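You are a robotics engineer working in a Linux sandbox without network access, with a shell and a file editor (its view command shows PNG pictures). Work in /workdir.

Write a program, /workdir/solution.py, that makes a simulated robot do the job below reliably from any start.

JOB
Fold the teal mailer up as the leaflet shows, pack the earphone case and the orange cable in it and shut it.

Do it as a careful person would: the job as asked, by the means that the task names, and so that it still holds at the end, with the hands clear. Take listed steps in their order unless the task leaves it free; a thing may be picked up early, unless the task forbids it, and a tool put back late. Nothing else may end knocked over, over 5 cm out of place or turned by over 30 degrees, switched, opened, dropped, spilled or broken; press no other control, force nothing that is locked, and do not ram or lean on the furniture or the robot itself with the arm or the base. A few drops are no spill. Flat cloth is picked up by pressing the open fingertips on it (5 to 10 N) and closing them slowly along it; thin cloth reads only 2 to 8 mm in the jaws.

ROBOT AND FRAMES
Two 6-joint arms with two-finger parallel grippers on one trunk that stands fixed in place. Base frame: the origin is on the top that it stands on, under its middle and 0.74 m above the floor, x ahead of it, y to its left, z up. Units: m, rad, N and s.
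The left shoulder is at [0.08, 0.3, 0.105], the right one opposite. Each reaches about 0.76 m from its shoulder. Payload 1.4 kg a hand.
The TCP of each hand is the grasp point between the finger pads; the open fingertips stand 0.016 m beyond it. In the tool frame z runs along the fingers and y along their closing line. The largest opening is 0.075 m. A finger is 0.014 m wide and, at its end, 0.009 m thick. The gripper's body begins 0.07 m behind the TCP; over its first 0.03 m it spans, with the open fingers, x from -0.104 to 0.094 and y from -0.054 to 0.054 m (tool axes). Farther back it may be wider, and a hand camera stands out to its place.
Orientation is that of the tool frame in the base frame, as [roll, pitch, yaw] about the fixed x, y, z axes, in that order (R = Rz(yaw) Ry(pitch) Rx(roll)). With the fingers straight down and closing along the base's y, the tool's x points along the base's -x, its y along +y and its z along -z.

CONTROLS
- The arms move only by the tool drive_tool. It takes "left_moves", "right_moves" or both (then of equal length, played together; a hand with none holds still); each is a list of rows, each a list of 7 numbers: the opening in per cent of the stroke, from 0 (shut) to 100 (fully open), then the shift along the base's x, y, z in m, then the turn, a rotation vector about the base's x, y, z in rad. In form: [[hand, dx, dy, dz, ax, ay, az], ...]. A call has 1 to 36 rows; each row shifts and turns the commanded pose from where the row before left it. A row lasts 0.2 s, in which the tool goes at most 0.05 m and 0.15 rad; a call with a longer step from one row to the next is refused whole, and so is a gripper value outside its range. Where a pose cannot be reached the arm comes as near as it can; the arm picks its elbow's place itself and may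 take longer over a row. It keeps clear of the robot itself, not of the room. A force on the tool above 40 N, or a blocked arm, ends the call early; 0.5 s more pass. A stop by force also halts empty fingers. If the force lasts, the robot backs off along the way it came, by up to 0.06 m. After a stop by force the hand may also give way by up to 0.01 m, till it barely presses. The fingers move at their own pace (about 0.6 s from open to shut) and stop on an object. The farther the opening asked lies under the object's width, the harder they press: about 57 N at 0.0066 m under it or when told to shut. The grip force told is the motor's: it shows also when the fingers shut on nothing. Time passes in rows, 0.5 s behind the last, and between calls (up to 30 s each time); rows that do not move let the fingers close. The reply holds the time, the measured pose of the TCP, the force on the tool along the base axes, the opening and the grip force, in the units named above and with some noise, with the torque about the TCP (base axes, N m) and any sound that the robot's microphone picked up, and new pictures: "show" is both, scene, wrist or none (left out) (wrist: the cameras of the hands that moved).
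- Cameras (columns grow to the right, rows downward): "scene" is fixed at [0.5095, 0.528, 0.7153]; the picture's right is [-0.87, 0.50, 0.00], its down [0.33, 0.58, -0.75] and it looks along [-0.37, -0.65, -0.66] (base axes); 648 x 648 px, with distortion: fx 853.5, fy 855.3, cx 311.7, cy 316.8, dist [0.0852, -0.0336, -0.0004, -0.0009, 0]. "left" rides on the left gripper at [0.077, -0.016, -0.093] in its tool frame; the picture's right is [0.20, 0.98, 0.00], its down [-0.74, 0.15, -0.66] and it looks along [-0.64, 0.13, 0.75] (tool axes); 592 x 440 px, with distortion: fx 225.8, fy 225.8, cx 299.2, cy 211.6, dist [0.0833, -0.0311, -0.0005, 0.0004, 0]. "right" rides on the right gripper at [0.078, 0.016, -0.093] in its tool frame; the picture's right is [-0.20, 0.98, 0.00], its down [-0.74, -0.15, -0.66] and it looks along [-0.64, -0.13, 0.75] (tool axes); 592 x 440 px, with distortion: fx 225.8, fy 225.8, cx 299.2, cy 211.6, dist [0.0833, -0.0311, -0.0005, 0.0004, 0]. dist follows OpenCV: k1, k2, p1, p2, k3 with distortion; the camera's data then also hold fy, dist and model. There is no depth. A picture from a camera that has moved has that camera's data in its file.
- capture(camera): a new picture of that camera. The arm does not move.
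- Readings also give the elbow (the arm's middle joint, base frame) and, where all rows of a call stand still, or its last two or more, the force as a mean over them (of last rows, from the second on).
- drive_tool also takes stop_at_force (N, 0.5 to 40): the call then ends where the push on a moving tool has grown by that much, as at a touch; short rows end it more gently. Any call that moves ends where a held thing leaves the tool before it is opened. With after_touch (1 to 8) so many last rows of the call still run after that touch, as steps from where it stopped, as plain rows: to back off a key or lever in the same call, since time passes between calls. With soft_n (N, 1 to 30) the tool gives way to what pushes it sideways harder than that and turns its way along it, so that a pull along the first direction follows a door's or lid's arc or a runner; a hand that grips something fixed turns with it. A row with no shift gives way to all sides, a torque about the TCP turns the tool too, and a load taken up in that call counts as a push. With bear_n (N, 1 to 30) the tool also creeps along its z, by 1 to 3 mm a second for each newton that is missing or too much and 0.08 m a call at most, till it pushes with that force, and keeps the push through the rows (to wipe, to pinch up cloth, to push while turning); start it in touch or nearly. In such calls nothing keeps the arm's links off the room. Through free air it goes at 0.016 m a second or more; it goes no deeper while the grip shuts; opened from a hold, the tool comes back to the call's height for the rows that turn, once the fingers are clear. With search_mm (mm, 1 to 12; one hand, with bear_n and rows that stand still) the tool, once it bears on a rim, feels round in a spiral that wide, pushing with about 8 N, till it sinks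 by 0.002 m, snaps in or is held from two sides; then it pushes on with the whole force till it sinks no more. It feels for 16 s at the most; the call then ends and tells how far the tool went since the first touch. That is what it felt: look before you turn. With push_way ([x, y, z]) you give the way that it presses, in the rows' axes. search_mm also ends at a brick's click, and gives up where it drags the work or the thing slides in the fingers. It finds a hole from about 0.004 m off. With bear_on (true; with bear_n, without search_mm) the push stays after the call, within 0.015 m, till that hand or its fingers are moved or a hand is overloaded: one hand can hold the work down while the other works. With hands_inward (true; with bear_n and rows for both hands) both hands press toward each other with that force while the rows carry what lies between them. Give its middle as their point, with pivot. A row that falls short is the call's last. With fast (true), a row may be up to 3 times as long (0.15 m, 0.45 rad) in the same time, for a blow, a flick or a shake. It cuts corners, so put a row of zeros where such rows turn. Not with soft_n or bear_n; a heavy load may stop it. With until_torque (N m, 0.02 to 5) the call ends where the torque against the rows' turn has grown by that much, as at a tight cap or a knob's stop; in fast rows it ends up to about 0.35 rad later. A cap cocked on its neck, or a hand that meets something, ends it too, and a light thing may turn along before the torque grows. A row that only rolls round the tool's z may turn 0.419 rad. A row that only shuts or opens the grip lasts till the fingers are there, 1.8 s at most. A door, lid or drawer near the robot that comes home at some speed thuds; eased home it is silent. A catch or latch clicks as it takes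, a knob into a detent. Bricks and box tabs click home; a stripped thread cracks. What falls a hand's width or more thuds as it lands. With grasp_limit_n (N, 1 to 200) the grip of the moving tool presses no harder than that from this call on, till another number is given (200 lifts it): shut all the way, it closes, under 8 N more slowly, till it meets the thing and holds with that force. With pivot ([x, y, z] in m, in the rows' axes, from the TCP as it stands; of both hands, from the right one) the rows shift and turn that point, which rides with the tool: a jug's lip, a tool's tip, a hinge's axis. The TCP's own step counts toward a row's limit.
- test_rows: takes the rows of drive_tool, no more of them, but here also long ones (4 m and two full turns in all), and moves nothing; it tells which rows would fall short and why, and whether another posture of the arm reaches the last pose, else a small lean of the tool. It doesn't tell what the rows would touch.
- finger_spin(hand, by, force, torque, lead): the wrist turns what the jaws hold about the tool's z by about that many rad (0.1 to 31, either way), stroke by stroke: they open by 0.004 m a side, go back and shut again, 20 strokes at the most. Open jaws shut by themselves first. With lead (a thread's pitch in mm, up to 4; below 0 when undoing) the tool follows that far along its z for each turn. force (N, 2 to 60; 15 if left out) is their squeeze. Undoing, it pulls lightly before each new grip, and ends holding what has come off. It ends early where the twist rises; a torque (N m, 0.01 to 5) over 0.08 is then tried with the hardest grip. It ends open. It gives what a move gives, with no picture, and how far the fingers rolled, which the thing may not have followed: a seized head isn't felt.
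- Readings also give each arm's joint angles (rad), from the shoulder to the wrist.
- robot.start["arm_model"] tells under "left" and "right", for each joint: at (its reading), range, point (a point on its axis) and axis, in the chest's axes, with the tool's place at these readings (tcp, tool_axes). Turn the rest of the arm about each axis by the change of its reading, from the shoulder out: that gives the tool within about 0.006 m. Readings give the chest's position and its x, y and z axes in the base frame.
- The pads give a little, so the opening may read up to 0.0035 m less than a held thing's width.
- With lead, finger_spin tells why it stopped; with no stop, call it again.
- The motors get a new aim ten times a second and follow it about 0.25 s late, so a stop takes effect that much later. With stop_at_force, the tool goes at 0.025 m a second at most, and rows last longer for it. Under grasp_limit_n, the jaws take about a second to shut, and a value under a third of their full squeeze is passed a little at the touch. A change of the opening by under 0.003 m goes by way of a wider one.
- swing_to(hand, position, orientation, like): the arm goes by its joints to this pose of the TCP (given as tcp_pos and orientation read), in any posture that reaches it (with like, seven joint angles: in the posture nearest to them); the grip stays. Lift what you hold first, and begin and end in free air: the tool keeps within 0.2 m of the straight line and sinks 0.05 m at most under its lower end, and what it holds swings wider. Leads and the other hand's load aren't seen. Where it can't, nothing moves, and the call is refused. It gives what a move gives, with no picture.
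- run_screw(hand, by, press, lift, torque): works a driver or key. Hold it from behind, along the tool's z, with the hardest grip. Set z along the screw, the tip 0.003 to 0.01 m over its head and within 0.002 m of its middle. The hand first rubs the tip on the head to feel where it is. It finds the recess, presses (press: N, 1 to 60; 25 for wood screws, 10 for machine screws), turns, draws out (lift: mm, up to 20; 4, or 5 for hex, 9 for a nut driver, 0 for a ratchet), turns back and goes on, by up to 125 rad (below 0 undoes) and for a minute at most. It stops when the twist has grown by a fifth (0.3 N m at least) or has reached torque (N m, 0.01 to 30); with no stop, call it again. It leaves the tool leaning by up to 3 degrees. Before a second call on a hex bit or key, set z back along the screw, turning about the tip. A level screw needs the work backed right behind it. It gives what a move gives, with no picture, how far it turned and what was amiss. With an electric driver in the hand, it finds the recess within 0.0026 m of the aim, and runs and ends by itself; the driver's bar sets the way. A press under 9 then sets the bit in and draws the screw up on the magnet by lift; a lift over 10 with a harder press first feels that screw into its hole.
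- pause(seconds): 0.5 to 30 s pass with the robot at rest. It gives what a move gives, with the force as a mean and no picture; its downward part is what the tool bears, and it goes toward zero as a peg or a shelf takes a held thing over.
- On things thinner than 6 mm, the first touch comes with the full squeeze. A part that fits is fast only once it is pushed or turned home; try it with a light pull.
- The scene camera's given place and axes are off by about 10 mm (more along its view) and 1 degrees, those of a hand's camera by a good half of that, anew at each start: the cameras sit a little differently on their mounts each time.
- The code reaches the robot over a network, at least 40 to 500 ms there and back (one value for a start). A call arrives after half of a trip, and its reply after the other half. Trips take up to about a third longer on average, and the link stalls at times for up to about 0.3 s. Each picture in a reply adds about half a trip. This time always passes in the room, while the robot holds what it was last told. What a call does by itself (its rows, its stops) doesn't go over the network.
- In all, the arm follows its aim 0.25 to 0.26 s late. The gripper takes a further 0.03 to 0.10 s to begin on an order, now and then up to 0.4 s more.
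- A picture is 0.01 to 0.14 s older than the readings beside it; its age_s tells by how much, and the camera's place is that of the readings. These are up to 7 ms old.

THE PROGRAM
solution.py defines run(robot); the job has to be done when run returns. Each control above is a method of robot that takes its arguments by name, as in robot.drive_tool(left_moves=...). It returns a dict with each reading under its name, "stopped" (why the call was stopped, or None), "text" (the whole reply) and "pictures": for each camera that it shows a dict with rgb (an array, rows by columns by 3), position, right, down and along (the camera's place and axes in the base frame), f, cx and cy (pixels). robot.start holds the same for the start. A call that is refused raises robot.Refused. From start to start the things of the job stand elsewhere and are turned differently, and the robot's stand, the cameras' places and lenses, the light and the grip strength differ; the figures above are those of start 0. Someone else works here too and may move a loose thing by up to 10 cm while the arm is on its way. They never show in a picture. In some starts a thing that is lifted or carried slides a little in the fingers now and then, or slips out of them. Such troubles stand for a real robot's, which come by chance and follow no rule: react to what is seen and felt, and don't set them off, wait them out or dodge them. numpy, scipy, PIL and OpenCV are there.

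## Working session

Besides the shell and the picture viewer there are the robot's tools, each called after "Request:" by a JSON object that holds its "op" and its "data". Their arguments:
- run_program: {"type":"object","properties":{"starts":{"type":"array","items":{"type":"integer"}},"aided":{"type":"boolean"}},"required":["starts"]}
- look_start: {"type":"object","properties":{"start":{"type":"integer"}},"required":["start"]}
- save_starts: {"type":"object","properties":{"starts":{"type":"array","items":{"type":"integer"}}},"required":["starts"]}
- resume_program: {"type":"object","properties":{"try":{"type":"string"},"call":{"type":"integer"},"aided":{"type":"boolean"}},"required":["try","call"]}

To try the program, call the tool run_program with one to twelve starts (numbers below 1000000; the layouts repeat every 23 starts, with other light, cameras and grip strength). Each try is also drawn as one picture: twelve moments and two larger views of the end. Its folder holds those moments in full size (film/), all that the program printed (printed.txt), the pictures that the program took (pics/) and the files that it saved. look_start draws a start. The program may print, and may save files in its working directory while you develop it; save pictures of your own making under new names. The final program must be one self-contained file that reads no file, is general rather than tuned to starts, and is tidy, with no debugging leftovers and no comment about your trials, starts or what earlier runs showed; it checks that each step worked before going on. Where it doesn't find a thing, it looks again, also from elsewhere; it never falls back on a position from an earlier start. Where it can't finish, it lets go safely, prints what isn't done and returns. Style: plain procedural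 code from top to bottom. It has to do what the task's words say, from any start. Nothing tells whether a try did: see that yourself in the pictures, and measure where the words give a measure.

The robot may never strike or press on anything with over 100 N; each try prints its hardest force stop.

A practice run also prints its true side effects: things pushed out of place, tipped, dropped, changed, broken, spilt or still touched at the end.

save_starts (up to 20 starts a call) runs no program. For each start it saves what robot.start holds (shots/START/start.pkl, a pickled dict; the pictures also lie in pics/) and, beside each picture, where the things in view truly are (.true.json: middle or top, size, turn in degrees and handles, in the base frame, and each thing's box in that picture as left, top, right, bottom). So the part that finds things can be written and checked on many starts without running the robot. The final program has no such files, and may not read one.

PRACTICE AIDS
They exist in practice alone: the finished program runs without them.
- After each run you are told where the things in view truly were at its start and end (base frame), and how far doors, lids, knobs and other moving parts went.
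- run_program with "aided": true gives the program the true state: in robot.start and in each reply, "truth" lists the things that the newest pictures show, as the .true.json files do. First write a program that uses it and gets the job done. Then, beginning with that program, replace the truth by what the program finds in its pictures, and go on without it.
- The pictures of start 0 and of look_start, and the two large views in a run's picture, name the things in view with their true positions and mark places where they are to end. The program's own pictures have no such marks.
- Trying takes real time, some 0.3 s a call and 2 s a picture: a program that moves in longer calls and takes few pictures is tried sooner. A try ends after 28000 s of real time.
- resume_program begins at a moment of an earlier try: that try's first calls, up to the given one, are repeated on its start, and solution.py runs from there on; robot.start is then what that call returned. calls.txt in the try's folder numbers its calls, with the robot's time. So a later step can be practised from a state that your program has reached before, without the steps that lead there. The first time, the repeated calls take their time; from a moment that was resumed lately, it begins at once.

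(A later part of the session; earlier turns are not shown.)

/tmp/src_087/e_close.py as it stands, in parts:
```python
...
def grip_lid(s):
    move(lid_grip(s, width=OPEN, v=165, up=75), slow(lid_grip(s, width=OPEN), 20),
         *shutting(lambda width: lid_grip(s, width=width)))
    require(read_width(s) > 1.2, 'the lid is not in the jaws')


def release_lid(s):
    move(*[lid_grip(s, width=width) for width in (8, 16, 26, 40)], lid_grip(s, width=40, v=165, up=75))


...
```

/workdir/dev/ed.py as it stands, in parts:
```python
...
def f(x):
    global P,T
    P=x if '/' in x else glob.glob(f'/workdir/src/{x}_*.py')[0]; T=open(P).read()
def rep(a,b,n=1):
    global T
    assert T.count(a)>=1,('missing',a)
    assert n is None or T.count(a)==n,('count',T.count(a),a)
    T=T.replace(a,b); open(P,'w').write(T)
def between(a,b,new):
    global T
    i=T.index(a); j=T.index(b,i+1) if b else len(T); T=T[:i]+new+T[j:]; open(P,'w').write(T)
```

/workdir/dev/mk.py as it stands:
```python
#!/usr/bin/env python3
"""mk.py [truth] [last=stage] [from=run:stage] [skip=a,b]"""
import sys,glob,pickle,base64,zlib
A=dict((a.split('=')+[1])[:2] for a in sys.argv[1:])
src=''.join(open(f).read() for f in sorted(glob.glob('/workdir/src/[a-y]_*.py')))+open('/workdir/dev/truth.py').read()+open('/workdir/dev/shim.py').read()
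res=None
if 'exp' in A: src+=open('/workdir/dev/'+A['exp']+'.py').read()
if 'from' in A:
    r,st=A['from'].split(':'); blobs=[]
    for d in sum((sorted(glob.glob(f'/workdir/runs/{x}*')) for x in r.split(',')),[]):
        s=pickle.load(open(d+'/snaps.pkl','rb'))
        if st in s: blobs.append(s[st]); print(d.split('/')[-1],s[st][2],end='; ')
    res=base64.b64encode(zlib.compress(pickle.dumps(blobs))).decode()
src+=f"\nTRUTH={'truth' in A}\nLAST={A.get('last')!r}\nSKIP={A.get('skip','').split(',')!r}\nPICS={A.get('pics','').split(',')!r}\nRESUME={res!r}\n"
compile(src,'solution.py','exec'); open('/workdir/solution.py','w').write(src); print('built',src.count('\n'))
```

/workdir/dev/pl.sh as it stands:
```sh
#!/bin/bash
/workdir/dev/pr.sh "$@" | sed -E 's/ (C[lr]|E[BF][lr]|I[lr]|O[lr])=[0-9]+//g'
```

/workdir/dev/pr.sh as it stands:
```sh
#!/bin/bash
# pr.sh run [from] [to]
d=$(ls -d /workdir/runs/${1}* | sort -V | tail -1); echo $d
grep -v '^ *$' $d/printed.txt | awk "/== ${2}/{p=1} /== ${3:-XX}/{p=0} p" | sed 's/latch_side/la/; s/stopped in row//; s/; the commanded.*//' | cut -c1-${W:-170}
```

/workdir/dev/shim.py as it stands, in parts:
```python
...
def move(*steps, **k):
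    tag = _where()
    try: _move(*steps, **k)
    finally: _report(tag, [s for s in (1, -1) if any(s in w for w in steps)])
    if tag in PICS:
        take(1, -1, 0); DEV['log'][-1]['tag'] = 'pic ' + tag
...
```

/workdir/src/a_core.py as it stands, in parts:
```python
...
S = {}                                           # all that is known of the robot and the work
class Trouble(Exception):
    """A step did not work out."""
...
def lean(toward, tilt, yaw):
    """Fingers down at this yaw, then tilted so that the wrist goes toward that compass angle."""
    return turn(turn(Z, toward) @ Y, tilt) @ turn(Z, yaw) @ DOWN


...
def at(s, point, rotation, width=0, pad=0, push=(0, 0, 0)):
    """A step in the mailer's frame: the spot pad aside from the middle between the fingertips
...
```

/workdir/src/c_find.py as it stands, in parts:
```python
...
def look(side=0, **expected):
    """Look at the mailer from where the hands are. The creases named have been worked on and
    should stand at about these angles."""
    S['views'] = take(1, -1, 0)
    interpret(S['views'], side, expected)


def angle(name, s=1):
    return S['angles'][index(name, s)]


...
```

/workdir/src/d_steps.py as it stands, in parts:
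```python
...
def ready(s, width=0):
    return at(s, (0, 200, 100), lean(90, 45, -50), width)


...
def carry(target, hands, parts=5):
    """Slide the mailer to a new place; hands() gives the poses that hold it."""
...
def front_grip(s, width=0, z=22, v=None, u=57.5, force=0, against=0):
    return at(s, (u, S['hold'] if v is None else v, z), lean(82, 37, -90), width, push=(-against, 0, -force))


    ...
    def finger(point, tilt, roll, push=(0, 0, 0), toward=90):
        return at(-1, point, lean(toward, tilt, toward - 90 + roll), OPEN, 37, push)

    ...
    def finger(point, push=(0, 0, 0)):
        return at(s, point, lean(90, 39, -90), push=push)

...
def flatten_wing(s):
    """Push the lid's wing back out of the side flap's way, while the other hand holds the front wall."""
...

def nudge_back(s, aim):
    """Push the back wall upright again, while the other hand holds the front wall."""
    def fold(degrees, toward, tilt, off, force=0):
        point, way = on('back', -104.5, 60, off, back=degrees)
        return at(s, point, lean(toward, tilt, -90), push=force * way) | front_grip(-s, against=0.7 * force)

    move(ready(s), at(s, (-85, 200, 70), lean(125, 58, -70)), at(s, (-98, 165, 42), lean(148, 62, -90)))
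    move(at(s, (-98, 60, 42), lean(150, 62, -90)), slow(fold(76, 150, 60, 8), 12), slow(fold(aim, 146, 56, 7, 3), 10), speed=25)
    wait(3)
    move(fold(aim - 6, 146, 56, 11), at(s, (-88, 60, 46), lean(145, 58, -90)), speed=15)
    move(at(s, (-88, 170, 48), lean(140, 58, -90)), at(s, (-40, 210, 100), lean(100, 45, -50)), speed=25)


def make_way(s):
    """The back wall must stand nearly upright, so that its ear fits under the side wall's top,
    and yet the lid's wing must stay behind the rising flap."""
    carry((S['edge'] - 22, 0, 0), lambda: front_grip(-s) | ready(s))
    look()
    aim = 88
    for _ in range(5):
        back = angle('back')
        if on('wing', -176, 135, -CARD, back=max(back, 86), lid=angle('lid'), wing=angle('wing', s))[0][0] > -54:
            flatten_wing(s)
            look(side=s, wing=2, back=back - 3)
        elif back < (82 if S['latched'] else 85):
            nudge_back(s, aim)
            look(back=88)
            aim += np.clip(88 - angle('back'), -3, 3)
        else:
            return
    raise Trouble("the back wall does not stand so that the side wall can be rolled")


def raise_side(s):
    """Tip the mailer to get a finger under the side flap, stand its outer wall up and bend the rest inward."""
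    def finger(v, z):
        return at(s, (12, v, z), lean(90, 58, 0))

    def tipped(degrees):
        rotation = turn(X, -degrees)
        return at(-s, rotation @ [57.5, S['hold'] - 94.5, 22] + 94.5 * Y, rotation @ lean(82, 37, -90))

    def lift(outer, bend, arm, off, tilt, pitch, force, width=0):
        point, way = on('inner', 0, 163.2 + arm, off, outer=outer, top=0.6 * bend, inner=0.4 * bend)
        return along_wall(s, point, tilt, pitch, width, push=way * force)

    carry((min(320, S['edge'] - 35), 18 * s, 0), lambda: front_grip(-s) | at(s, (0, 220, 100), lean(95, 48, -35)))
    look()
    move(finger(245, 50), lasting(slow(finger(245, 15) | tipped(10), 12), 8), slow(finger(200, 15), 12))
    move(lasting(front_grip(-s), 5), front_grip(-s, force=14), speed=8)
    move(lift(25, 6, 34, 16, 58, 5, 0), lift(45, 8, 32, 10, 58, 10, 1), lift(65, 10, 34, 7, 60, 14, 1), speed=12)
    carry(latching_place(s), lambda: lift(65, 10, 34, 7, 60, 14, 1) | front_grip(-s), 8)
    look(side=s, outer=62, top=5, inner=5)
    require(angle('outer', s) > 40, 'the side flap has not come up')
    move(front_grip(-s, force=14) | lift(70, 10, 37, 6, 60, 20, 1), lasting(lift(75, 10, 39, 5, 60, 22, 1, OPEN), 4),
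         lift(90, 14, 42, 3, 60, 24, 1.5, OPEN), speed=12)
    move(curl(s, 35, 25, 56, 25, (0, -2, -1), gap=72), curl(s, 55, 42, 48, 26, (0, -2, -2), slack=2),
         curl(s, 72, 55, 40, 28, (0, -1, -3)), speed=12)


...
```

Request:
{"op": "resume_program", "data": {"try": "088_start29", "call": 162, "aided": true}}

```text
start 29: the program ran to its end; ended at 731 s after 279 calls; force stops 0; side effects: none; picture: runs/090_start29/film.png
truly, at the start (base frame, m): teal mailer middle [0.208, -0.114, 0.002], turned 101.0 degrees; earphone case middle [0.165, 0.182, 0.01], turned 92.0 degrees; teal mailer inside top [0.204, -0.114, 0.003], turned 101.0 degrees; orange cable middle [0.152, -0.439, 0.009], turned 156.0 degrees; teal mailer left front ear middle [0.314, -0.21, 0.002], turned to -0.0 degrees (shut 90.0, open 0.0); teal mailer left inner wall middle [0.244, -0.304, 0.002], turned to 0.0 degrees (shut 90.0, open 0.0); teal mailer left wall top middle [0.238, -0.271, 0.002], turned to 0.0 degrees (shut 90.0, open 0.0); teal mailer left outer wall middle [0.231, -0.236, 0.002], turned to -0.0 degrees (shut 90.0, open 0.0); teal mailer front wall middle [0.294, -0.097, 0.002], turned to 0.0 degrees (shut 90.0, open 0.0); teal mailer left back ear middle [0.144, -0.243, 0.002], turned to 0.0 degrees (shut 90.0, open 0.0); teal mailer right front ear middle [0.272, 0.015, 0.002], turned to -0.0 degrees (shut 90.0, open 0.0); teal mailer right inner wall middle [0.172, 0.077, 0.002], turned to 0.0 degrees (shut 90.0, open 0.0); teal mailer back wall middle [0.121, -0.13, 0.002], turned to -0.0 degrees (shut 90.0, open 0.0); teal mailer right wall top middle [0.178, 0.043, 0.002], turned to 0.0 degrees (shut 90.0, open 0.0); teal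 mailer left lid wing middle [0.056, -0.25, 0.002], turned to 0.0 degrees (shut 90.0, open 0.0); teal mailer right outer wall middle [0.185, 0.009, 0.002], turned to -0.0 degrees (shut 90.0, open 0.0)
truly, at the end (base frame, m): teal mailer middle [0.322, 0.002, 0.002], turned 94.0 degrees; earphone case middle [0.239, 0.292, 0.01], turned 100.0 degrees; teal mailer inside top [0.318, 0.002, 0.003], turned 94.0 degrees; orange cable middle [0.152, -0.439, 0.009], turned 156.0 degrees; teal mailer left lid wing middle [0.278, -0.106, 0.12], turned to 14.7 degrees (shut 90.0, open 0.0); teal mailer right inner wall middle [0.308, 0.196, 0.002], turned to -0.1 degrees (shut 90.0, open 0.0); teal mailer right lid wing middle [0.256, 0.103, 0.12], turned to -0.1 degrees (shut 90.0, open 0.0); teal mailer left inner wall middle [0.336, -0.191, 0.002], turned to -0.1 degrees (shut 90.0, open 0.0); teal mailer right wall top middle [0.31, 0.162, 0.002], turned to 0.4 degrees (shut 90.0, open 0.0); teal mailer left wall top middle [0.334, -0.157, 0.002], turned to -0.1 degrees (shut 90.0, open 0.0); teal mailer right outer wall middle [0.313, 0.127, 0.002], turned to 0.1 degrees (shut 90.0, open 0.0); teal mailer left outer wall middle [0.331, -0.122, 0.002], turned to 0.2 degrees (shut 90.0, open 0.0); teal mailer left back ear middle [0.295, -0.085, 0.032], turned to 102.0 degrees (shut 90.0, open 0.0); teal mailer right back ear middle [0.283, 0.084, 0.032], turned to 101.9 degrees (shut 90.0, open 0.0); teal mailer right front ear middle [0.349, 0.096, 0.034], turned to 87.0 degrees (shut 90.0, open 0.0); teal mailer left front ear middle [0.363, -0.085, 0.034], turned to 90.2 degrees (shut 90.0, open 0.0)
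truly, parts that move: teal mailer left front ear turns from 90 (shut) to 0 (open) degrees: -0 at the start, -37.6 to 153.9 on the way, 90.2 at the end; teal mailer left inner wall turns from 90 (shut) to 0 (open) degrees: 0 at the start, -0.1 to 0 on the way, -0.1 at the end; teal mailer left wall top turns from 90 (shut) to 0 (open) degrees: 0 at the start, -0.1 to 0 on the way, -0.1 at the end; teal mailer left outer wall turns from 90 (shut) to 0 (open) degrees: -0 at the start, -0 to 0.4 on the way, 0.2 at the end; teal mailer front wall turns from 90 (shut) to 0 (open) degrees: 0 at the start, -2 to 150.8 on the way, 85.1 at the end; teal mailer left back ear turns from 90 (shut) to 0 (open) degrees: 0 at the start, -60.7 to 172 on the way, 102 at the end; teal mailer right front ear turns from 90 (shut) to 0 (open) degrees: -0 at the start, -44.1 to 148.2 on the way, 87 at the end; teal mailer right inner wall turns from 90 (shut) to 0 (open) degrees: 0 at the start, -0.1 to 0 on the way, -0.1 at the end
```

```bash
cd /workdir; W=220 dev/pl.sh 090_start29 0 | head -120
```

```text
/workdir/runs/090_start29
```

```bash
cd /workdir; cat dev/pl.sh dev/pr.sh; cut -c1-200 runs/090_start29/printed.txt | grep -v "^\[.*\] shutting" | head -90
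```

```text
#!/bin/bash
/workdir/dev/pr.sh "$@" | sed -E 's/ (C[lr]|E[BF][lr]|I[lr]|O[lr])=[0-9]+//g'
#!/bin/bash
# pr.sh run [from] [to]
d=$(ls -d /workdir/runs/${1}* | sort -V | tail -1); echo $d
grep -v '^ *$' $d/printed.txt | awk "/== ${2}/{p=1} /== ${3:-XX}/{p=0} p" | sed 's/latch_side/la/; s/stopped in row//; s/; the commanded.*//' | cut -c1-${W:-170}
== sideL 162 t325
[163] grip_front:3 r(61,-43,21) e(-1,0,-1) w3 | 319,1,-3  B=91 EBr=102 EFl=87 EFr=90 F=85 L=2 Wr=15
[167] LOOK grip_front:5 319,1,-3 B=91 EBr=102 EFl=87 EFr=90 F=85 Wr=15 || off -1,0,1  [0.93]
[168] carry:6 l(5,199,99) e(-2,0,-1) w0 r(62,-45,21) e(-2,0,-1) w3 | 328,1,0  
[172] LOOK make_way:4 328,1,0 B=90 EBr=102 EFl=87 EFr=90 F=84 L=2 Wr=15 || off 0,1,1  [0.84]
[173] flatten_wing:7 l(-69,117,120) e(-10,-2,-1) w0 | 329,1,0  B=79 EBl=102
[175] flatten_wing:9 l(-5,199,101) e(-1,-1,1) w0 | 329,1,0  
[179] LOOK make_way:10 329,1,0 B=79 EBl=102 EBr=102 EFl=87 EFr=90 F=84 || off -1,1,1  [0.92]
[180] nudge_back:6 l(-101,163,41) e(-1,-2,-1) w0 | 329,1,0  
[181] nudge_back:7 l(-58,61,52) e(4,1,3) w0 r(61,-44,22) e(-3,-1,0) w3 | 323,1,0 tilt2 B=92
[183] nudge_back:9 l(-84,58,45) e(-1,-2,-1) w0 r(61,-44,21) e(-2,-1,-1) w3 | 323,1,0  
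[184] nudge_back:10 l(-40,209,98) e(-2,-1,-2) w0 | 323,1,0  
[188] LOOK make_way:13 323,1,0 B=92 EBr=102 EFl=87 EFr=90 F=84 L=2 Wr=15 || off -1,0,1  [0.94]
[189] flatten_wing:7 l(-63,115,121) e(-9,-3,0) w0 | 323,1,0  B=82
[191] flatten_wing:9 l(-4,199,100) e(0,-1,0) w0 | 323,1,0  
[195] LOOK make_way:10 323,1,0 B=82 EBl=102 EBr=102 EFl=87 EFr=90 F=84 || off -1,0,1  [0.93]
[196] nudge_back:6 l(-101,163,43) e(1,-1,1) w0 | 323,1,0  
[197] nudge_back:7 l(-56,61,54) e(5,1,5) w0 r(60,-44,21) e(-5,-1,-1) w3 | 314,0,1 tilt3 B=92
[199] nudge_back:9 l(-80,59,45) e(2,-1,-1) w0 r(61,-45,21) e(-2,0,-1) w3 | 316,1,1  
[200] nudge_back:10 l(-35,210,98) e(-2,0,-2) w0 | 316,1,1  
[204] LOOK make_way:13 316,1,1 B=92 EBr=102 EFl=87 EFr=90 F=84 L=2 Wr=15 || off -1,0,0  [0.93]
[205] flatten_wing:7 l(-62,115,121) e(-8,-3,0) w0 | 316,1,1  B=82
[207] flatten_wing:9 l(-3,200,100) e(-1,0,0) w0 | 316,1,1  
[211] LOOK make_way:10 316,1,1 B=82 EBl=102 EBr=102 EFl=87 EFr=90 F=84 || off -1,0,0  [0.93]
Trouble in rolling the left wall: the back wall does not stand so that the side wall can be rolled
[212] withdraw:16 l(-4,245,170) e(0,-1,-2) w25 | 316,1,1  
[213] withdraw:16 r(66,-83,92) e(-1,0,-6) w28 | 316,1,1  
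[214] withdraw:19 l(-4,245,168) e(0,0,-2) w25 | 316,1,1  
[215] withdraw:19 r(42,-210,106) e(1,0,-4) w28 | 316,1,1  
[216] withdraw:20 l(-51,289,140) e(0,-1,0) w75 r(-59,-290,139) e(3,0,-1) w75 | 316,1,1  
[221] regroup:7 l(17,165,124) e(-1,0,-1) w75 r(19,-169,124) e(-2,-4,-1) w75 | 316,1,1  
[225] LOOK regroup:8 316,1,1 B=81 EBl=102 EBr=102 EFl=87 EFr=90 F=84 Wr=15 || off 0,0,0  [0.94]
[226] grip_front:3 r(62,-46,22) e(0,-1,0) w2 | 311,0,2  
[230] LOOK grip_front:5 311,0,2 B=82 EBl=102 EBr=102 EFl=87 EFr=90 F=85 || off 0,-1,0  [0.93]
[231] carry:6 l(8,200,100) e(0,0,0) w0 r(62,-45,21) e(-3,0,-1) w2 | 327,0,0  
[235] LOOK make_way:4 327,0,0 B=82 EBl=102 EBr=102 EFl=87 EFr=90 F=84 || off -1,1,1  [0.92]
[236] nudge_back:6 l(-101,162,43) e(-1,-2,1) w0 | 327,0,0  
[237] nudge_back:7 l(-58,62,53) e(4,0,4) w0 r(61,-43,22) e(-3,-2,0) w2 | 321,-2,0 tilt3 B=92 F=86
[239] nudge_back:9 l(-82,61,45) e(0,-2,-1) w0 r(60,-44,22) e(-2,-1,0) w2 | 321,-2,1  F=84
[240] nudge_back:10 l(-35,211,99) e(-1,-1,-1) w0 | 321,-2,1  
[244] LOOK make_way:13 321,-2,1 B=92 EBr=102 EFl=87 EFr=90 F=84 L=2 Wr=15 || off -1,0,0  [0.93]
[245] flatten_wing:7 l(-61,117,121) e(-8,-2,0) w0 | 321,-2,1  B=82
[247] flatten_wing:9 l(-3,199,100) e(-1,-1,0) w0 | 321,-2,1  
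[251] LOOK make_way:10 321,-2,1 B=82 EBl=102 EBr=102 EFl=87 EFr=90 F=84 || off -1,0,0  [0.93]
[252] nudge_back:6 l(-101,164,42) e(-1,-1,0) w0 | 321,-2,1  
[253] nudge_back:7 l(-57,63,53) e(4,1,4) w0 r(61,-44,22) e(-5,-1,0) w2 | 312,-4,1 tilt3 B=92 F=86
[255] nudge_back:9 l(-79,62,44) e(1,1,-2) w0 r(61,-44,21) e(-5,-1,-1) w2 | 312,-4,1  F=83
[256] nudge_back:10 l(-32,213,99) e(0,1,-1) w0 | 312,-4,1  
[260] LOOK make_way:13 312,-4,1 B=92 EBr=102 EFl=87 EFr=90 F=83 L=2 Wr=15 || off -1,0,1  [0.93]
[261] flatten_wing:7 l(-61,116,120) e(-8,-2,-1) w0 | 312,-4,1  B=82
[263] flatten_wing:9 l(-3,199,100) e(0,-1,0) w0 | 312,-4,1  
[267] LOOK make_way:10 312,-4,1 B=82 EBl=102 EBr=102 EFl=87 EFr=90 F=84 || off 0,0,0  [0.92]
   REACH left   row 9 (row 9: the arm would meet the robot's body; short by 0.011 m and 0.122 rad)
   REACH left   row 1 (row 1: the arm would meet the robot's body; short by 0.011 m and 0.122 rad)
   REACH left   row 1 (row 1: the arm would meet the robot's body; short by 0.012 m and 0.122 rad)
   REACH left   row 1 (row 1: the arm would meet the robot's body; short by 0.011 m and 0.122 rad)
[271] nudge_back:6 l(-90,191,66) e(10,27,24) w0 | 312,-4,1  
   REACH left   row 5 (row 5: the arm would meet the robot's body; short by 0.015 m and 0.0 rad)
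   REACH left   row 1 (row 1: the arm would meet the robot's body; short by 0.019 m and 0.0 rad)
   REACH left   row 1 (row 1: the arm would meet the robot's body; short by 0.02 m and 0.0 rad)
   REACH left   row 1 (row 1: the arm would meet the robot's body; short by 0.016 m and 0.0 rad)
   REACH left   row 1 (row 1: the arm would meet the robot's body; short by 0.016 m and 0.0 rad)
   REACH left   row 1 (row 1: the arm would meet the robot's body; short by 0.016 m and 0.0 rad)
[277] nudge_back:7 l(-103,137,38) e(0,0,0) w0 r(61,-43,22) e(0,0,0) w2 | 316,-3,1  
Trouble in rolling the left wall: left hand out of reach, approached as far as the arm can: row 1 (row 1: the arm would meet the robot's body; short by 0.016 m and 0.0 rad)
   REACH left   row 5 (row 5: the arm would meet the robot's body; short by 0.014 m and 0.0 rad)
   REACH left   row 1 (row 1: the arm would meet the robot's body; short by 0.013 m and 0.0 rad)
   REACH left   row 1 (row 1: the arm would meet the robot's body; short by 0.014 m and 0.0 rad)
   REACH left   row 1 (row 1: the arm would meet the robot's body; short by 0.018 m and 0.0 rad)
   REACH left   row 1 (row 1: the arm would meet the robot's body; short by 0.017 m and 0.0 rad)
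   REACH left   row 1 (row 1: the arm would meet the robot's body; short by 0.02 m and 0.0 rad)
[283] withdraw:16 l(-104,137,39) e(0,0,0) w25 | 316,-3,1  
[284] withdraw:16 r(65,-84,93) e(0,0,-6) w27 | 316,-3,2  
[285] withdraw:19 l(-61,208,111) e(1,-2,1) w25 | 316,-3,2  
[286] withdraw:19 r(34,-211,109) e(0,1,-1) w27 | 316,-3,2  
[287] withdraw:20 l(-45,292,140) e(0,-3,0) w75 r(-63,-284,139) e(4,0,-1) w75 | 316,-3,2  
[292] regroup:7 l(17,165,123) e(-2,0,-2) w75 r(19,-165,124) e(0,0,-1) w75 | 316,-3,2  
[296] LOOK regroup:8 316,-3,2 B=82 EBl=102 EBr=102 EFl=87 EFr=90 F=85 Wr=15 || off -1,0,0 EBl=9 EFl=10 [0.93]
[297] settle:7 l(19,163,124) e(0,-2,-1) w75 | 316,-3,2  
[298] settle:7 l(21,163,125) e(2,-2,0) w75 | 316,-3,2  
[299] settle:7 r(20,-165,123) e(1,0,-2) w75 | 316,-3,2  
[300] settle:7 r(21,-167,124) e(1,-2,-1) w75 | 316,-3,2  
[301] grip_front:3 r(62,-43,23) e(1,1,1) w2 | 312,-4,2  
[305] LOOK grip_front:5 312,-4,2 B=83 EBl=102 EBr=102 EFl=87 EFr=90 F=84 || off -1,0,1 EBl=8 EFl=9 [0.92]
[306] carry:6 l(13,198,100) e(0,-1,0) w0 r(62,-44,23) e(-4,1,1) w2 | 325,1,1  
[310] LOOK make_way:4 325,1,1 B=82 EBr=102 EFl=87 EFr=90 F=84 Wr=15 || off 0,0,0 EFl=10 [0.91]
[311] nudge_back:6 l(-100,165,45) e(-1,-1,3) w0 | 325,0,1  
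[312] nudge_back:7 l(-58,64,54) e(4,3,5) w0 r(60,-41,23) e(-2,0,1) w2 | 320,-1,1 tilt2 B=92 F=86
[314] nudge_back:9 l(-84,62,47) e(0,0,1) w0 r(61,-41,22) e(-2,0,0) w2 | 320,-1,1  F=84
[315] nudge_back:10 l(-37,213,100) e(-2,1,0) w0 | 319,-1,1  
```

```bash
cd /workdir; cat dev/off.py; cat dev/ev.py; sed -n 80,200p dev/shim.py
```

```text
"""offline helpers for the new program"""
import sys,pickle,glob,json,time,os,numpy as np,cv2
from PIL import Image
np.set_printoptions(precision=1,suppress=True,linewidth=200)
exec(''.join(open(f).read() for f in sorted(glob.glob('/workdir/src/[a-y]_*.py'))))
exec(open('/workdir/dev/truth.py').read())
class Bot: pass
def run_dir(r): return sorted(glob.glob(f'/workdir/runs/{r}*'))[-1]
def start_from(st):
    b=Bot(); b.start=st; begin(b); S['angles']=np.zeros(len(KEYS))
def draw(view,place=None,angles=None,scale=1):
    im=np.clip(np.dstack(view['rgb'])-6,0,255); im=(255*(im/255)**0.7); im[view['hidden']>0]=im[view['hidden']>0]*0.7+[50,0,50]
    im=cv2.resize(im.astype(np.uint8),None,fx=scale,fy=scale,interpolation=cv2.INTER_CUBIC)
    if place is not False:
        fr=folded(S['angles'] if angles is None else angles,S['place'] if place is None else place)[0]
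        r=visible_rim(view,camera(view)[0],fr)
        for p,f in zip(r[2],r[5]): cv2.circle(im,tuple(np.round((p+.5)*scale-.5).astype(int)),1,(255,255,0) if f else (255,0,0),-1)
    return im
def sheet(ims,c=3,w=592,name='/tmp/a.png'):
    h=int(w*440/592); out=[]
    for i in ims:
        k=min(w/i.shape[1],h/i.shape[0]); i=cv2.resize(i,None,fx=k,fy=k,interpolation=cv2.INTER_AREA if k<1 else cv2.INTER_CUBIC)[:h,:w]
        o=np.zeros((h,w,3),np.uint8); o[:i.shape[0],:i.shape[1]]=i; out.append(o)
    c=min(c,len(out)); out+=[out[0]*0]*(-len(out)%c)
    Image.fromarray(np.vstack([np.hstack(out[i:i+c]) for i in range(0,len(out),c)])).save(name)
def load(run): return pickle.load(open(run_dir(run)+'/looks.pkl','rb'))
def restore(l,state=True):
    if state: S.update(__import__('copy').deepcopy(l['state']))
    S['reply']=l['reply']
    return [make_view(s,{**p,'rgb':cv2.imdecode(p['rgb'],-1)}) for s,p in l['raw']]
def rectify(view,T,u,v,k=6,z=3):
    g=np.moveaxis(np.mgrid[u[0]:u[1]:1/k,v[0]:v[1]:1/k],0,-1); P=carried(T,np.dstack([g,np.full(g.shape[:2],z)]))
    px=project(view,camera(view)[0],P)[0]
    return (255*(np.clip(np.dstack([pick(c,px) for c in view['rgb']])-6,0,255)/255)**0.6).astype(np.uint8)
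def true_of(l):
    p,a,by=l['true']; return p,np.where(np.isnan(a),l['state']['angles'],a)
def plain(view):
    im=np.clip(np.dstack(view['rgb'])-6,0,255); return (255*(im/255)**0.6).astype(np.uint8)
def crop(view,im,place,angles,m=25):
    fr=folded(angles,place)[0]; px,d=project(view,camera(view)[0],carried(fr[RIM_PANEL],RIM)); px=px[d>20]
    h,w=view['teal'].shape; k=im.shape[1]/w
    a=np.clip(px.min(0)-m,0,[w-40,h-40]); b=np.clip(px.max(0)+m,a+40,[w,h]); a,b=(k*a).astype(int),(k*b).astype(int)
    return im[a[1]:b[1],a[0]:b[0]]
"""ev.py runs(comma) [tagfilter] : score look() on logged looks"""
import os; os.environ['OMP_NUM_THREADS']=os.environ['OPENBLAS_NUM_THREADS']='1'
exec(open('/workdir/dev/off.py').read()); cv2.setNumThreads(1)
import multiprocessing as mp
Q=[]; _j=judge
def judge(*a): Q.append(_j(*a)); return Q[-1]
def one(r):
    out=[]
    for i,l in enumerate(pickle.load(open(r+'/looks.pkl','rb'))):
        if 'look' not in l or l['true'][0] is None or (len(sys.argv)>2 and not any(t in l['tag'] for t in sys.argv[2].split(','))): continue
        v=restore(l); k=dict(l['look'][1]); t0=time.process_time(); p0=S['place']
        Q.clear(); S.setdefault('latched',set()); sd=k.pop('side',0)
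        try: survey(v) if os.environ.get('SV') else interpret(v,sd,k)
        except Trouble as e: pass
        res=(Q[0],Q[-1])
        p,a,by=l['true']; a=np.where((a>175)&(np.arange(len(a))<3),a-180,a); e=turn(Z,-p[2])[:2,:2]@(S['place']-p)[:2]
        out.append((l['tag'],r.split('/')[-1].replace('_start','/'),i,np.r_[e,S['place'][2]-p[2]],S['angles']-a,res,time.process_time()-t0,np.hypot(*(p0-p)[:2]),by['teal mailer'].get('tilt',0)))
    return out
runs=sum((sorted(glob.glob(f'/workdir/runs/{x}*')) for x in sys.argv[1].split(',')),[])
with mp.Pool(2) as P: R=sum(P.map(one,runs,1),[])
pickle.dump(R,open('/tmp/ev.pkl','wb'))
for tag in dict.fromkeys(x[0] for x in R):
    g=[x for x in R if x[0]==tag]; E=np.array([x[3] for x in g]); Q=np.array([x[5] for x in g])
    print(f"{tag:16s} n{len(g)} med{np.median(np.abs(E),0)} max{np.abs(E).max(0)} first {Q[:,0].min():.2f}/{np.median(Q[:,0]):.2f} last {Q[:,1].min():.2f}/{np.median(Q[:,1]):.2f} {np.mean([x[6] for x in g]):.1f}s")
    for x in g:
        if np.abs(x[3][:2]).max()>3 or abs(x[3][2])>2 or np.nanmax(np.abs(x[4]))>float(os.environ.get('A',15)): print('     ',x[1],x[2],x[3],show_angles(x[4],8),'| %.2f %.2f prior %.0f'%(*x[5],x[7]),'tilt%d'%x[8] if x[8] else '')
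        DEV['shift'] = None; p = _true()[0]
        if p is not None: DEV['shift'] = (mailer_frame(S['place']) @ np.linalg.inv(mailer_frame(p)), S['place'][2] - p[2])
        print('CAL', S['place'], p, 'edge', S.get('edge'), S['errors'][1][:6], S['errors'][-1][:6], S['errors'][0][6:])
def spot(thing, views):
    out = _spot(thing, views); t = _true()[2].get(thing)
    print('   SPOT', thing, out, t and (_I(carried(DEV['shift'][0], np.array(t['centre']) * 1000)), round(t['yaw'] + DEV['shift'][1])))
    return out
NAMES = 'find park edge back front setback earsL earsR sideL sideR centre case cable lid end'.split()
_attempt, _run, _begin, _judge = attempt, run, begin, judge
def judge(*a):
    DEV['q'].append(round(float(_judge(*a)), 2)); return DEV['q'][-1]
DEV['q'] = []
class Done(Exception): pass
def _snap(name): DEV['snaps'][name] = (name, _state() | {'joints0': np.array(S['reply']['left_joint angles'])}, DEV['n'], DEV['shift'], S['reply']['t'])
def attempt(*step):
    name = NAMES[JOB.index(step)]
    if JOB.index(step) < DEV['first'] or name in SKIP: return True
    _snap(name)
    if DEV.get('done'): raise Done
    print('==', name, DEV['n'], 't%.0f' % S['reply']['t']); DEV['done'] = name == LAST
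    return _attempt(*step)
def begin(spy):
    DEV['first'] = 0
    if RESUME:
        blobs = pickle.loads(zlib.decompress(base64.b64decode(RESUME)))
        name, st, n, shift, _ = min(blobs, key=lambda b: abs(b[4] - spy.start['t']) + np.abs(b[1]['joints0'] - np.array(spy.start.get('left_joint angles'))).sum())
        S.update(clicks=0, latched=set(), adrift=set(), edge_views=[]); S.update(st); S.update(robot=spy, reply=spy.start, views=[]); DEV.update(n=n, shift=shift, first=NAMES.index(name))
    else: _begin(spy)
def run(robot):
    DEV['truth'] = robot.start.get('truth')
    try: _run(Spy(robot))
    except Done: pass
    except Exception: print('FAILED', traceback.format_exc()[-600:])
    p, a, by = _true(); print('END', DEV['n'], 't%.0f' % S['reply']['t'], p, show_angles(a))
    pickle.dump(DEV['log'], open('looks.pkl', 'wb')); pickle.dump(DEV['snaps'], open('snaps.pkl', 'wb'))
    print(' ' * 3000)
```

```bash
cd /workdir; for d in runs/087_* runs/088_*; do echo $d $(grep -cE "Trouble" $d/printed.txt); grep -E "LOOK raise_side" $d/printed.txt | cut -c1-150 | head -4; done
```

```text
runs/087_start23 4
[167] LOOK raise_side:14 318,21,2 B=91 EBr=102 EFl=94 EFr=94 F=86 L=3 Wr=11 || off 0,-1,0  [0.9]
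[175] LOOK raise_side:22 295,22,13 B=91 Cl=6 EBl=102 EBr=102 EFl=94 EFr=94 F=85 Il=5 Ol=62 || off 0,-1,1  [0.85]
runs/087_start24 0
[156] LOOK raise_side:14 321,20,2 B=90 EBr=102 EFl=90 EFr=93 F=86 Wr=18 || off -1,0,0 Wr=-9 [0.85]
[164] LOOK raise_side:22 301,20,13 B=90 Cl=6 EBl=98 EBr=102 EFl=90 EFr=93 F=85 Il=5 Ol=61 || off -2,1,0  [0.88]
[203] LOOK raise_side:14 316,-15,-2 B=88 Cl=86 EFl=90 EFr=92 F=86 Il=93 Ol=90 Wr=17 || off 0,-1,0  [0.87]
[210] LOOK raise_side:17 316,-16,-2 B=84 Cl=86 EFl=90 EFr=92 F=85 Il=93 Ol=90 Wr=6 || off 0,-1,0  [0.86]
runs/087_start26 0
[169] LOOK raise_side:14 319,19,1 B=92 EBr=102 EFl=96 EFr=95 F=85 Wr=15 || off 0,0,1  [0.91]
[177] LOOK raise_side:22 298,22,13 B=91 Cl=6 EBl=102 EBr=102 EFl=96 EFr=95 F=84 Il=5 Ol=62 || off -2,-2,0  [0.84]
[216] LOOK raise_side:14 316,-16,-2 B=86 Cl=86 EBl=90 EFl=90 EFr=94 F=85 Il=93 Ol=90 Wr=15 || off 1,-1,0  [0.83]
[223] LOOK raise_side:17 316,-17,-2 B=84 Cl=86 EBl=90 EFl=90 EFr=94 F=85 Il=93 Ol=90 Wr=4 || off 1,-1,0  [0.83]
runs/087_start27 0
[168] LOOK raise_side:14 326,13,2 B=91 EBr=102 EFl=90 EFr=87 F=86 Wr=9 || off -1,0,0  [0.88]
[176] LOOK raise_side:22 301,19,14 B=91 Cl=6 EBl=102 EBr=102 EFl=90 EFr=87 F=85 Il=5 Ol=61 || off -2,0,0  [0.87]
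[215] LOOK raise_side:14 311,-22,-1 B=87 Cl=86 EBr=101 EFl=90 EFr=87 F=86 Il=94 Ol=90 Wr=9 || off 1,0,0  [0.87]
[222] LOOK raise_side:17 311,-22,-1 B=85 Cl=86 EBr=101 EFl=90 EFr=87 F=85 Il=94 L=-2 Ol=90 Wr=4 || off 1,0,0  [0.86]
runs/087_start30 0
[196] LOOK raise_side:14 322,19,1 B=91 EBr=102 EFl=90 EFr=93 F=86 Wr=12 || off 0,1,1  [0.92]
[204] LOOK raise_side:22 298,23,13 B=90 Cl=6 EBl=102 EBr=102 EFl=90 EFr=93 F=85 Il=5 Ol=62 || off -2,0,0  [0.87]
[243] LOOK raise_side:14 318,-14,-2 B=86 Cl=85 EFl=90 EFr=92 F=86 Il=94 Ol=90 Wr=12 || off 0,-1,1  [0.88]
[250] LOOK raise_side:17 317,-15,-2 B=84 Cl=85 EFl=90 EFr=92 F=86 Il=94 L=-2 Ol=90 Wr=2 || off 1,-1,0  [0.84]
runs/087_start32 4
runs/087_start35 2
[297] LOOK raise_side:14 322,17,2 B=91 EBr=102 EFl=90 EFr=93 F=86 Wr=12 || off -1,0,0  [0.92]
[305] LOOK raise_side:22 297,22,13 B=91 Cl=6 EBl=102 EBr=102 EFl=90 EFr=93 F=85 Il=5 Ol=62 || off -1,0,1  [0.9]
[344] LOOK raise_side:14 319,-16,-1 B=88 Cl=90 EFl=90 EFr=92 F=85 Il=89 Ol=90 Wr=12 || off 1,-1,0  [0.89]
[351] LOOK raise_side:17 318,-17,-1 B=84 Cl=90 EFl=90 EFr=92 F=85 Il=90 L=-2 Ol=90 Wr=5 || off 1,-1,0  [0.88]
runs/087_start38 0
[155] LOOK raise_side:14 324,17,2 B=92 EBr=102 EFl=93 EFr=94 F=86 || off -1,0,0  [0.83]
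[163] LOOK raise_side:22 298,20,14 B=92 Cl=6 EBl=102 EBr=102 EFl=93 EFr=94 F=86 Il=5 Ol=63 Wr=9 || off 0,1,0 Wl=10 [0.8]
[202] LOOK raise_side:14 316,-20,-1 B=88 Cl=86 EFl=90 EFr=93 F=85 Il=93 Ol=90 Wr=9 || off 0,-1,0  [0.82]
[209] LOOK raise_side:17 315,-20,-1 B=84 Cl=86 EBl=89 EFl=90 EFr=93 F=85 Il=93 Ol=90 Wr=4 || off -1,-2,0  [0.83]
runs/087_start39 0
[167] LOOK raise_side:14 326,17,2 B=91 EBr=102 EFl=93 EFr=94 F=86 Wr=12 || off 0,0,0  [0.86]
[175] LOOK raise_side:22 300,21,13 B=91 Cl=6 EBl=102 EBr=102 EFl=93 EFr=94 F=86 Il=5 Ol=61 || off -1,0,1  [0.85]
[214] LOOK raise_side:14 317,-17,-2 B=86 Cl=88 EFl=90 EFr=93 F=86 Il=92 Ol=90 Wr=12 || off 2,-1,0 Wl=-8 [0.85]
[221] LOOK raise_side:17 317,-17,-2 B=84 Cl=88 EFl=90 EFr=93 F=86 Il=92 L=-2 Ol=90 Wr=4 || off 1,-1,0  [0.86]
runs/087_start43 0
[171] LOOK raise_side:14 320,15,2 B=92 EBr=102 EFl=94 EFr=94 F=86 Wr=9 || off 1,0,1  [0.91]
[179] LOOK raise_side:22 296,20,14 B=92 Cl=6 EBl=102 EBr=102 EFl=94 EFr=93 F=85 Il=5 Ol=62 || off -1,-1,1 Cl=10 [0.91]
[218] LOOK raise_side:14 316,-20,-1 B=89 Cl=88 EFl=90 EFr=93 F=85 Il=91 Ol=90 Wr=9 || off 2,0,0  [0.89]
[225] LOOK raise_side:17 316,-20,-1 B=84 Cl=88 EBr=102 EFl=89 EFr=93 F=85 Il=92 L=-2 Ol=90 Wr=4 || off 2,0,0  [0.86]
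runs/088_start25 4
runs/088_start28 4
[186] LOOK raise_side:14 317,16,2 B=90 EBr=101 EFl=87 EFr=94 F=85 Wr=10 || off 1,0,0  [0.9]
[197] LOOK raise_side:20 297,24,13 B=79 Cl=5 EBl=102 EBr=101 EFl=87 EFr=94 F=86 Il=5 Ol=62 || off -1,-1,1  [0.71]
runs/088_start29 4
[172] LOOK raise_side:14 316,16,0 B=90 EBr=102 EFl=87 EFr=91 F=85 Wr=13 || off -1,0,0  [0.88]
[183] LOOK raise_side:20 295,23,12 B=79 Cl=6 EBl=102 EBr=102 EFl=87 EFr=91 F=84 Il=5 Ol=63 || off -5,-2,1 EBl=11 EFr=9 F=-25 Il=11 [0.53, 0.73]
runs/088_start31 4
[198] LOOK raise_side:14 317,14,2 B=91 EBr=102 EFl=86 EFr=90 F=84 Wr=9 || off 0,0,0  [0.91]
[209] LOOK raise_side:20 296,22,13 B=79 Cl=6 EBl=102 EBr=102 EFl=86 EFr=90 F=85 Il=5 Ol=63 || off 0,0,1 EFr=8 F=-15 [0.51, 0.76]
runs/088_start33 4
[175] LOOK raise_side:14 318,15,1 B=91 EBr=102 EFl=91 EFr=92 F=84 Wr=11 || off -1,0,0  [0.91]
[186] LOOK raise_side:20 296,23,13 B=80 Cl=6 EBl=102 EBr=102 EFl=91 EFr=92 F=84 Il=5 Ol=64 || off 0,0,0 Cl=57 F=-15 Or=-13 [0.6, 0.75]
runs/088_start34 4
[213] LOOK raise_side:14 320,19,2 B=92 EBr=103 EFl=91 EFr=93 F=86 Wr=10 || off -1,0,0  [0.9]
[224] LOOK raise_side:20 299,23,14 B=80 Cl=5 EBl=102 EBr=103 EFl=91 EFr=93 F=86 Il=5 Ol=64 || off -4,-1,0 EBl=8 F=-22 [0.61, 0.76]
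runs/088_start36 4
[176] LOOK raise_side:14 319,13,1 B=91 EBr=102 EFl=90 EFr=89 F=86 Wr=13 || off 0,1,0  [0.88]
[187] LOOK raise_side:20 294,20,13 B=80 Cl=6 EBl=103 EBr=102 EFl=90 EFr=89 F=85 Il=5 Ol=63 || off 0,0,0 Cl=-17 EFr=9 F=-14 Ol=28 [0.57, 0.68]
runs/088_start37 4
[172] LOOK raise_side:14 320,17,1 B=91 EBr=101 EFr=88 F=85 Wr=9 || off -1,1,1 EBr=10 [0.89]
[183] LOOK raise_side:20 296,23,13 B=79 Cl=6 EBl=102 EBr=101 EFl=89 EFr=88 F=85 Il=5 Ol=64 || off -6,-2,0 EFr=-65 F=-20 Or=-9 [0.52, 0.73]
runs/088_start41 4
runs/088_start42 4
runs/088_start44 4
[186] LOOK raise_side:14 318,14,2 B=91 EBr=102 EFl=90 EFr=88 F=86 Wr=14 || off 0,0,0  [0.89]
[197] LOOK raise_side:20 297,20,14 B=80 Cl=6 EBl=102 EBr=102 EFl=90 EFr=88 F=85 Il=5 Ol=61 || off -7,-2,0 Cl=-13 EBl=12 EBr=-9 EFr=-76 F=-26 Ol=10 [0.
runs/088_start45 4
[203] LOOK raise_side:14 316,14,2 B=91 EBr=102 EFr=92 F=85 Wr=9 || off 0,1,-1  [0.81]
[214] LOOK raise_side:20 294,22,13 B=80 Cl=6 EBl=103 EBr=102 EFl=85 EFr=91 F=85 Il=5 Ol=62 || off -1,-1,0 EFl=10 [0.55, 0.87]
```

```bash
cd /workdir; cat dev/ed.py; python3 - <<'E'
exec(open('dev/ed.py').read())
f('d')
between('def nudge_back(s, aim):','def raise_side(s):','''def make_way(s):
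    """The back wall must stand nearly upright, so that its ear fits under the side wall's top,
    and yet the lid's wing must stay behind the rising flap."""
    carry((min(320, S['edge'] - 22), 18 * s, 0), lambda: front_grip(-s) | at(s, (0, 220, 100), lean(95, 48, -35)))
    look()
    if angle('wing', s) > (12 if s > 0 else 0):
        flatten_wing(s)
        look(side=s, wing=2, back=84)
    for _ in range(3):
        if (82 if S['latched'] else 84) < angle('back') < 90 - 0.5 * angle('lid'):
            return
        grip_lid(s)
        release_lid(s)
        move(ready(s))
        look(back=87)
    raise Trouble("the back wall does not stand so that the side wall can be rolled")


''')
rep('''    carry((min(320, S['edge'] - 35), 18 * s, 0), lambda: front_grip(-s) | at(s, (0, 220, 100), lean(95, 48, -35)))
    look()
    move(finger(245, 50)''','''    move(finger(245, 50)''')
E
grep -n "def make_way" -A18 src/d_steps.py; grep -n "def raise_side" -A18 src/d_steps.py | tail -6; grep -n "def raise_side" -A32 /tmp/src_087/d_steps.py | tail -22
```

```text
"""exec me; then f('d'); rep(a,b); saved at once"""
import glob
def f(x):
    global P,T
    P=x if '/' in x else glob.glob(f'/workdir/src/{x}_*.py')[0]; T=open(P).read()
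def rep(a,b,n=1):
    global T
    assert T.count(a)>=1,('missing',a)
    assert n is None or T.count(a)==n,('count',T.count(a),a)
    T=T.replace(a,b); open(P,'w').write(T)
def between(a,b,new):
    global T
    i=T.index(a); j=T.index(b,i+1) if b else len(T); T=T[:i]+new+T[j:]; open(P,'w').write(T)
442:def make_way(s):
443-    """The back wall must stand nearly upright, so that its ear fits under the side wall's top,
444-    and yet the lid's wing must stay behind the rising flap."""
445-    carry((min(320, S['edge'] - 22), 18 * s, 0), lambda: front_grip(-s) | at(s, (0, 220, 100), lean(95, 48, -35)))
446-    look()
447-    if angle('wing', s) > (12 if s > 0 else 0):
448-        flatten_wing(s)
449-        look(side=s, wing=2, back=84)
450-    for _ in range(3):
451-        if (82 if S['latched'] else 84) < angle('back') < 90 - 0.5 * angle('lid'):
452-            return
453-        grip_lid(s)
454-        release_lid(s)
455-        move(ready(s))
456-        look(back=87)
457-    raise Trouble("the back wall does not stand so that the side wall can be rolled")
458-
459-
460-def raise_side(s):
473-    move(finger(245, 50), lasting(slow(finger(245, 15) | tipped(10), 12), 8), slow(finger(200, 15), 12))
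474-    move(lasting(front_grip(-s), 5), front_grip(-s, force=14), speed=8)
475-    move(lift(25, 6, 34, 16, 58, 5, 0), lift(45, 8, 32, 10, 58, 10, 1), lift(65, 10, 34, 7, 60, 14, 1), speed=12)
476-    carry(latching_place(s), lambda: lift(65, 10, 34, 7, 60, 14, 1) | front_grip(-s), 8)
477-    look(side=s, outer=62, top=5, inner=5)
478-    require(angle('outer', s) > 40, 'the side flap has not come up')
454-        return along_wall(s, point, tilt, pitch, width, push=way * force)
455-
456-    carry((min(320, S['edge'] - 35), 18 * s, 0), lambda: front_grip(-s) | at(s, (0, 220, 100), lean(95, 48, -35)))
457-    look()
458-    if angle('wing', s) > 5:
459-        flatten_wing(s)
460-        look(side=s, wing=-3)
461-    move(finger(245, 50), lasting(slow(finger(245, 15) | tipped(10), 12), 8), slow(finger(200, 15), 12))
462-    move(lasting(front_grip(-s), 5), front_grip(-s, force=14), speed=8)
463-    move(lift(25, 6, 34, 16, 58, 5, 0), lift(45, 8, 32, 10, 58, 10, 1), lift(65, 10, 34, 7, 60, 14, 1), speed=12)
464-    carry(latching_place(s), lambda: lift(65, 10, 34, 7, 60, 14, 1) | front_grip(-s), 8)
465-    look(side=s, outer=62, top=5, inner=5)
466-    require(angle('outer', s) > 40, 'the side flap has not come up')
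467-    move(front_grip(-s, force=14) | lift(70, 10, 37, 6, 60, 20, 1), lasting(lift(75, 10, 39, 5, 60, 22, 1, OPEN), 4),
468-         lift(90, 14, 42, 3, 60, 24, 1.5, OPEN), speed=12)
469-    move(curl(s, 35, 25, 56, 25, (0, -2, -1), gap=72), curl(s, 55, 42, 48, 26, (0, -2, -2), slack=2),
470-         curl(s, 72, 55, 40, 28, (0, -1, -3)), speed=12)
471-
472-
473-def gather_side(s):
474-    """Stand a side wall up again that has sprung half open."""
475-    def jaws(v, z):
```

```bash
cd /workdir; python3 - <<'E'
exec(open('dev/ed.py').read())
f('d')
rep('''    if angle('wing', s) > (12 if s > 0 else 0):
''','''    if s < 0 or angle('wing', s) > 12:  # the lid was lifted by its right wing
''')
E
python3 dev/dry.py 088_start29 sideL | head; python3 dev/mk.py from=088:sideL last=sideR
```

```text
== sideL 0
== sideR 69
  short left move 9 1 9 [ 27.   8.  71.  87.  77. -72.]
  short right move 9 1 5 [ 23. -10.  87.  87.  79. -52.]
  short left move 9 1 10 [  7.   9.  74.  87.  51. -58.]
  short right move 9 0 3 [ -6. -13.  95.  87.  51. -49.]
== centre 183
== case 197
  require the earphone case does not lie well in the box
== cable 222
088_start28 176; 088_start29 162; 088_start31 188; 088_start33 165; 088_start34 203; 088_start36 166; 088_start37 162; 088_start44 176; 088_start45 193; built 1710
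```

Request:
{"op": "resume_program", "data": {"try": "088_start29", "call": 162, "aided": true}}

```text
start 29: the program ran to its end; ended at 496 s after 108 calls; force stops 0; side effects: none; picture: runs/091_start29/film.png
truly, at the start (base frame, m): teal mailer middle [0.208, -0.114, 0.002], turned 101.0 degrees; earphone case middle [0.165, 0.182, 0.01], turned 92.0 degrees; teal mailer inside top [0.204, -0.114, 0.003], turned 101.0 degrees; orange cable middle [0.152, -0.439, 0.009], turned 156.0 degrees; teal mailer left front ear middle [0.314, -0.21, 0.002], turned to -0.0 degrees (shut 90.0, open 0.0); teal mailer left inner wall middle [0.244, -0.304, 0.002], turned to 0.0 degrees (shut 90.0, open 0.0); teal mailer left wall top middle [0.238, -0.271, 0.002], turned to 0.0 degrees (shut 90.0, open 0.0); teal mailer left outer wall middle [0.231, -0.236, 0.002], turned to -0.0 degrees (shut 90.0, open 0.0); teal mailer front wall middle [0.294, -0.097, 0.002], turned to 0.0 degrees (shut 90.0, open 0.0); teal mailer left back ear middle [0.144, -0.243, 0.002], turned to 0.0 degrees (shut 90.0, open 0.0); teal mailer right front ear middle [0.272, 0.015, 0.002], turned to -0.0 degrees (shut 90.0, open 0.0); teal mailer right inner wall middle [0.172, 0.077, 0.002], turned to 0.0 degrees (shut 90.0, open 0.0); teal mailer back wall middle [0.121, -0.13, 0.002], turned to -0.0 degrees (shut 90.0, open 0.0); teal mailer right wall top middle [0.178, 0.043, 0.002], turned to 0.0 degrees (shut 90.0, open 0.0); teal mailer left lid wing middle [0.056, -0.25, 0.002], turned to 0.0 degrees (shut 90.0, open 0.0); teal mailer right outer wall middle [0.185, 0.009, 0.002], turned to -0.0 degrees (shut 90.0, open 0.0)
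truly, at the end (base frame, m): teal mailer middle [0.299, 0.007, 0.002], turned 78.0 degrees; earphone case middle [0.239, 0.292, 0.01], turned 100.0 degrees; teal mailer inside top [0.295, 0.008, 0.003], turned 78.0 degrees; orange cable middle [0.152, -0.439, 0.009], turned 156.0 degrees; teal mailer right wall top middle [0.318, 0.096, 0.065], turned to 86.9 degrees (shut 90.0, open 0.0); teal mailer left lid wing middle [0.21, -0.081, 0.119], turned to -2.5 degrees (shut 90.0, open 0.0); teal mailer right lid wing middle [0.256, 0.124, 0.119], turned to 0.0 degrees (shut 90.0, open 0.0); teal mailer left wall top middle [0.28, -0.081, 0.065], turned to 85.8 degrees (shut 90.0, open 0.0); teal mailer right front ear middle [0.35, 0.088, 0.033], turned to 89.5 degrees (shut 90.0, open 0.0); teal mailer right outer wall middle [0.318, 0.099, 0.033], turned to 89.5 degrees (shut 90.0, open 0.0); teal mailer right inner wall middle [0.317, 0.092, 0.034], turned to 92.5 degrees (shut 90.0, open 0.0); teal mailer left outer wall middle [0.279, -0.084, 0.033], turned to 89.5 degrees (shut 90.0, open 0.0); teal mailer left front ear middle [0.312, -0.088, 0.033], turned to 89.5 degrees (shut 90.0, open 0.0); teal mailer left inner wall middle [0.281, -0.077, 0.034], turned to 93.6 degrees (shut 90.0, open 0.0); teal mailer right back ear middle [0.284, 0.103, 0.034], turned to 89.5 degrees (shut 90.0, open 0.0); teal mailer left back ear middle [0.246, -0.074, 0.034], turned to 89.5 degrees (shut 90.0, open 0.0)
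truly, parts that move: teal mailer left front ear turns from 90 (shut) to 0 (open) degrees: -0 at the start, -0 to 98.1 on the way, 89.5 at the end; teal mailer left inner wall turns from 90 (shut) to 0 (open) degrees: 0 at the start, 0 to 110.6 on the way, 93.6 at the end; teal mailer left wall top turns from 90 (shut) to 0 (open) degrees: 0 at the start, 0 to 91.3 on the way, 85.8 at the end; teal mailer left outer wall turns from 90 (shut) to 0 (open) degrees: -0 at the start, -0 to 90.8 on the way, 89.5 at the end; teal mailer front wall turns from 90 (shut) to 0 (open) degrees: 0 at the start, 0 to 86.6 on the way, 86.6 at the end; teal mailer left back ear turns from 90 (shut) to 0 (open) degrees: 0 at the start, 0 to 102.6 on the way, 89.5 at the end; teal mailer right front ear turns from 90 (shut) to 0 (open) degrees: -0 at the start, -0 to 96.4 on the way, 89.5 at the end; teal mailer right inner wall turns from 90 (shut) to 0 (open) degrees: 0 at the start, 0 to 110.4 on the way, 92.5 at the end
```

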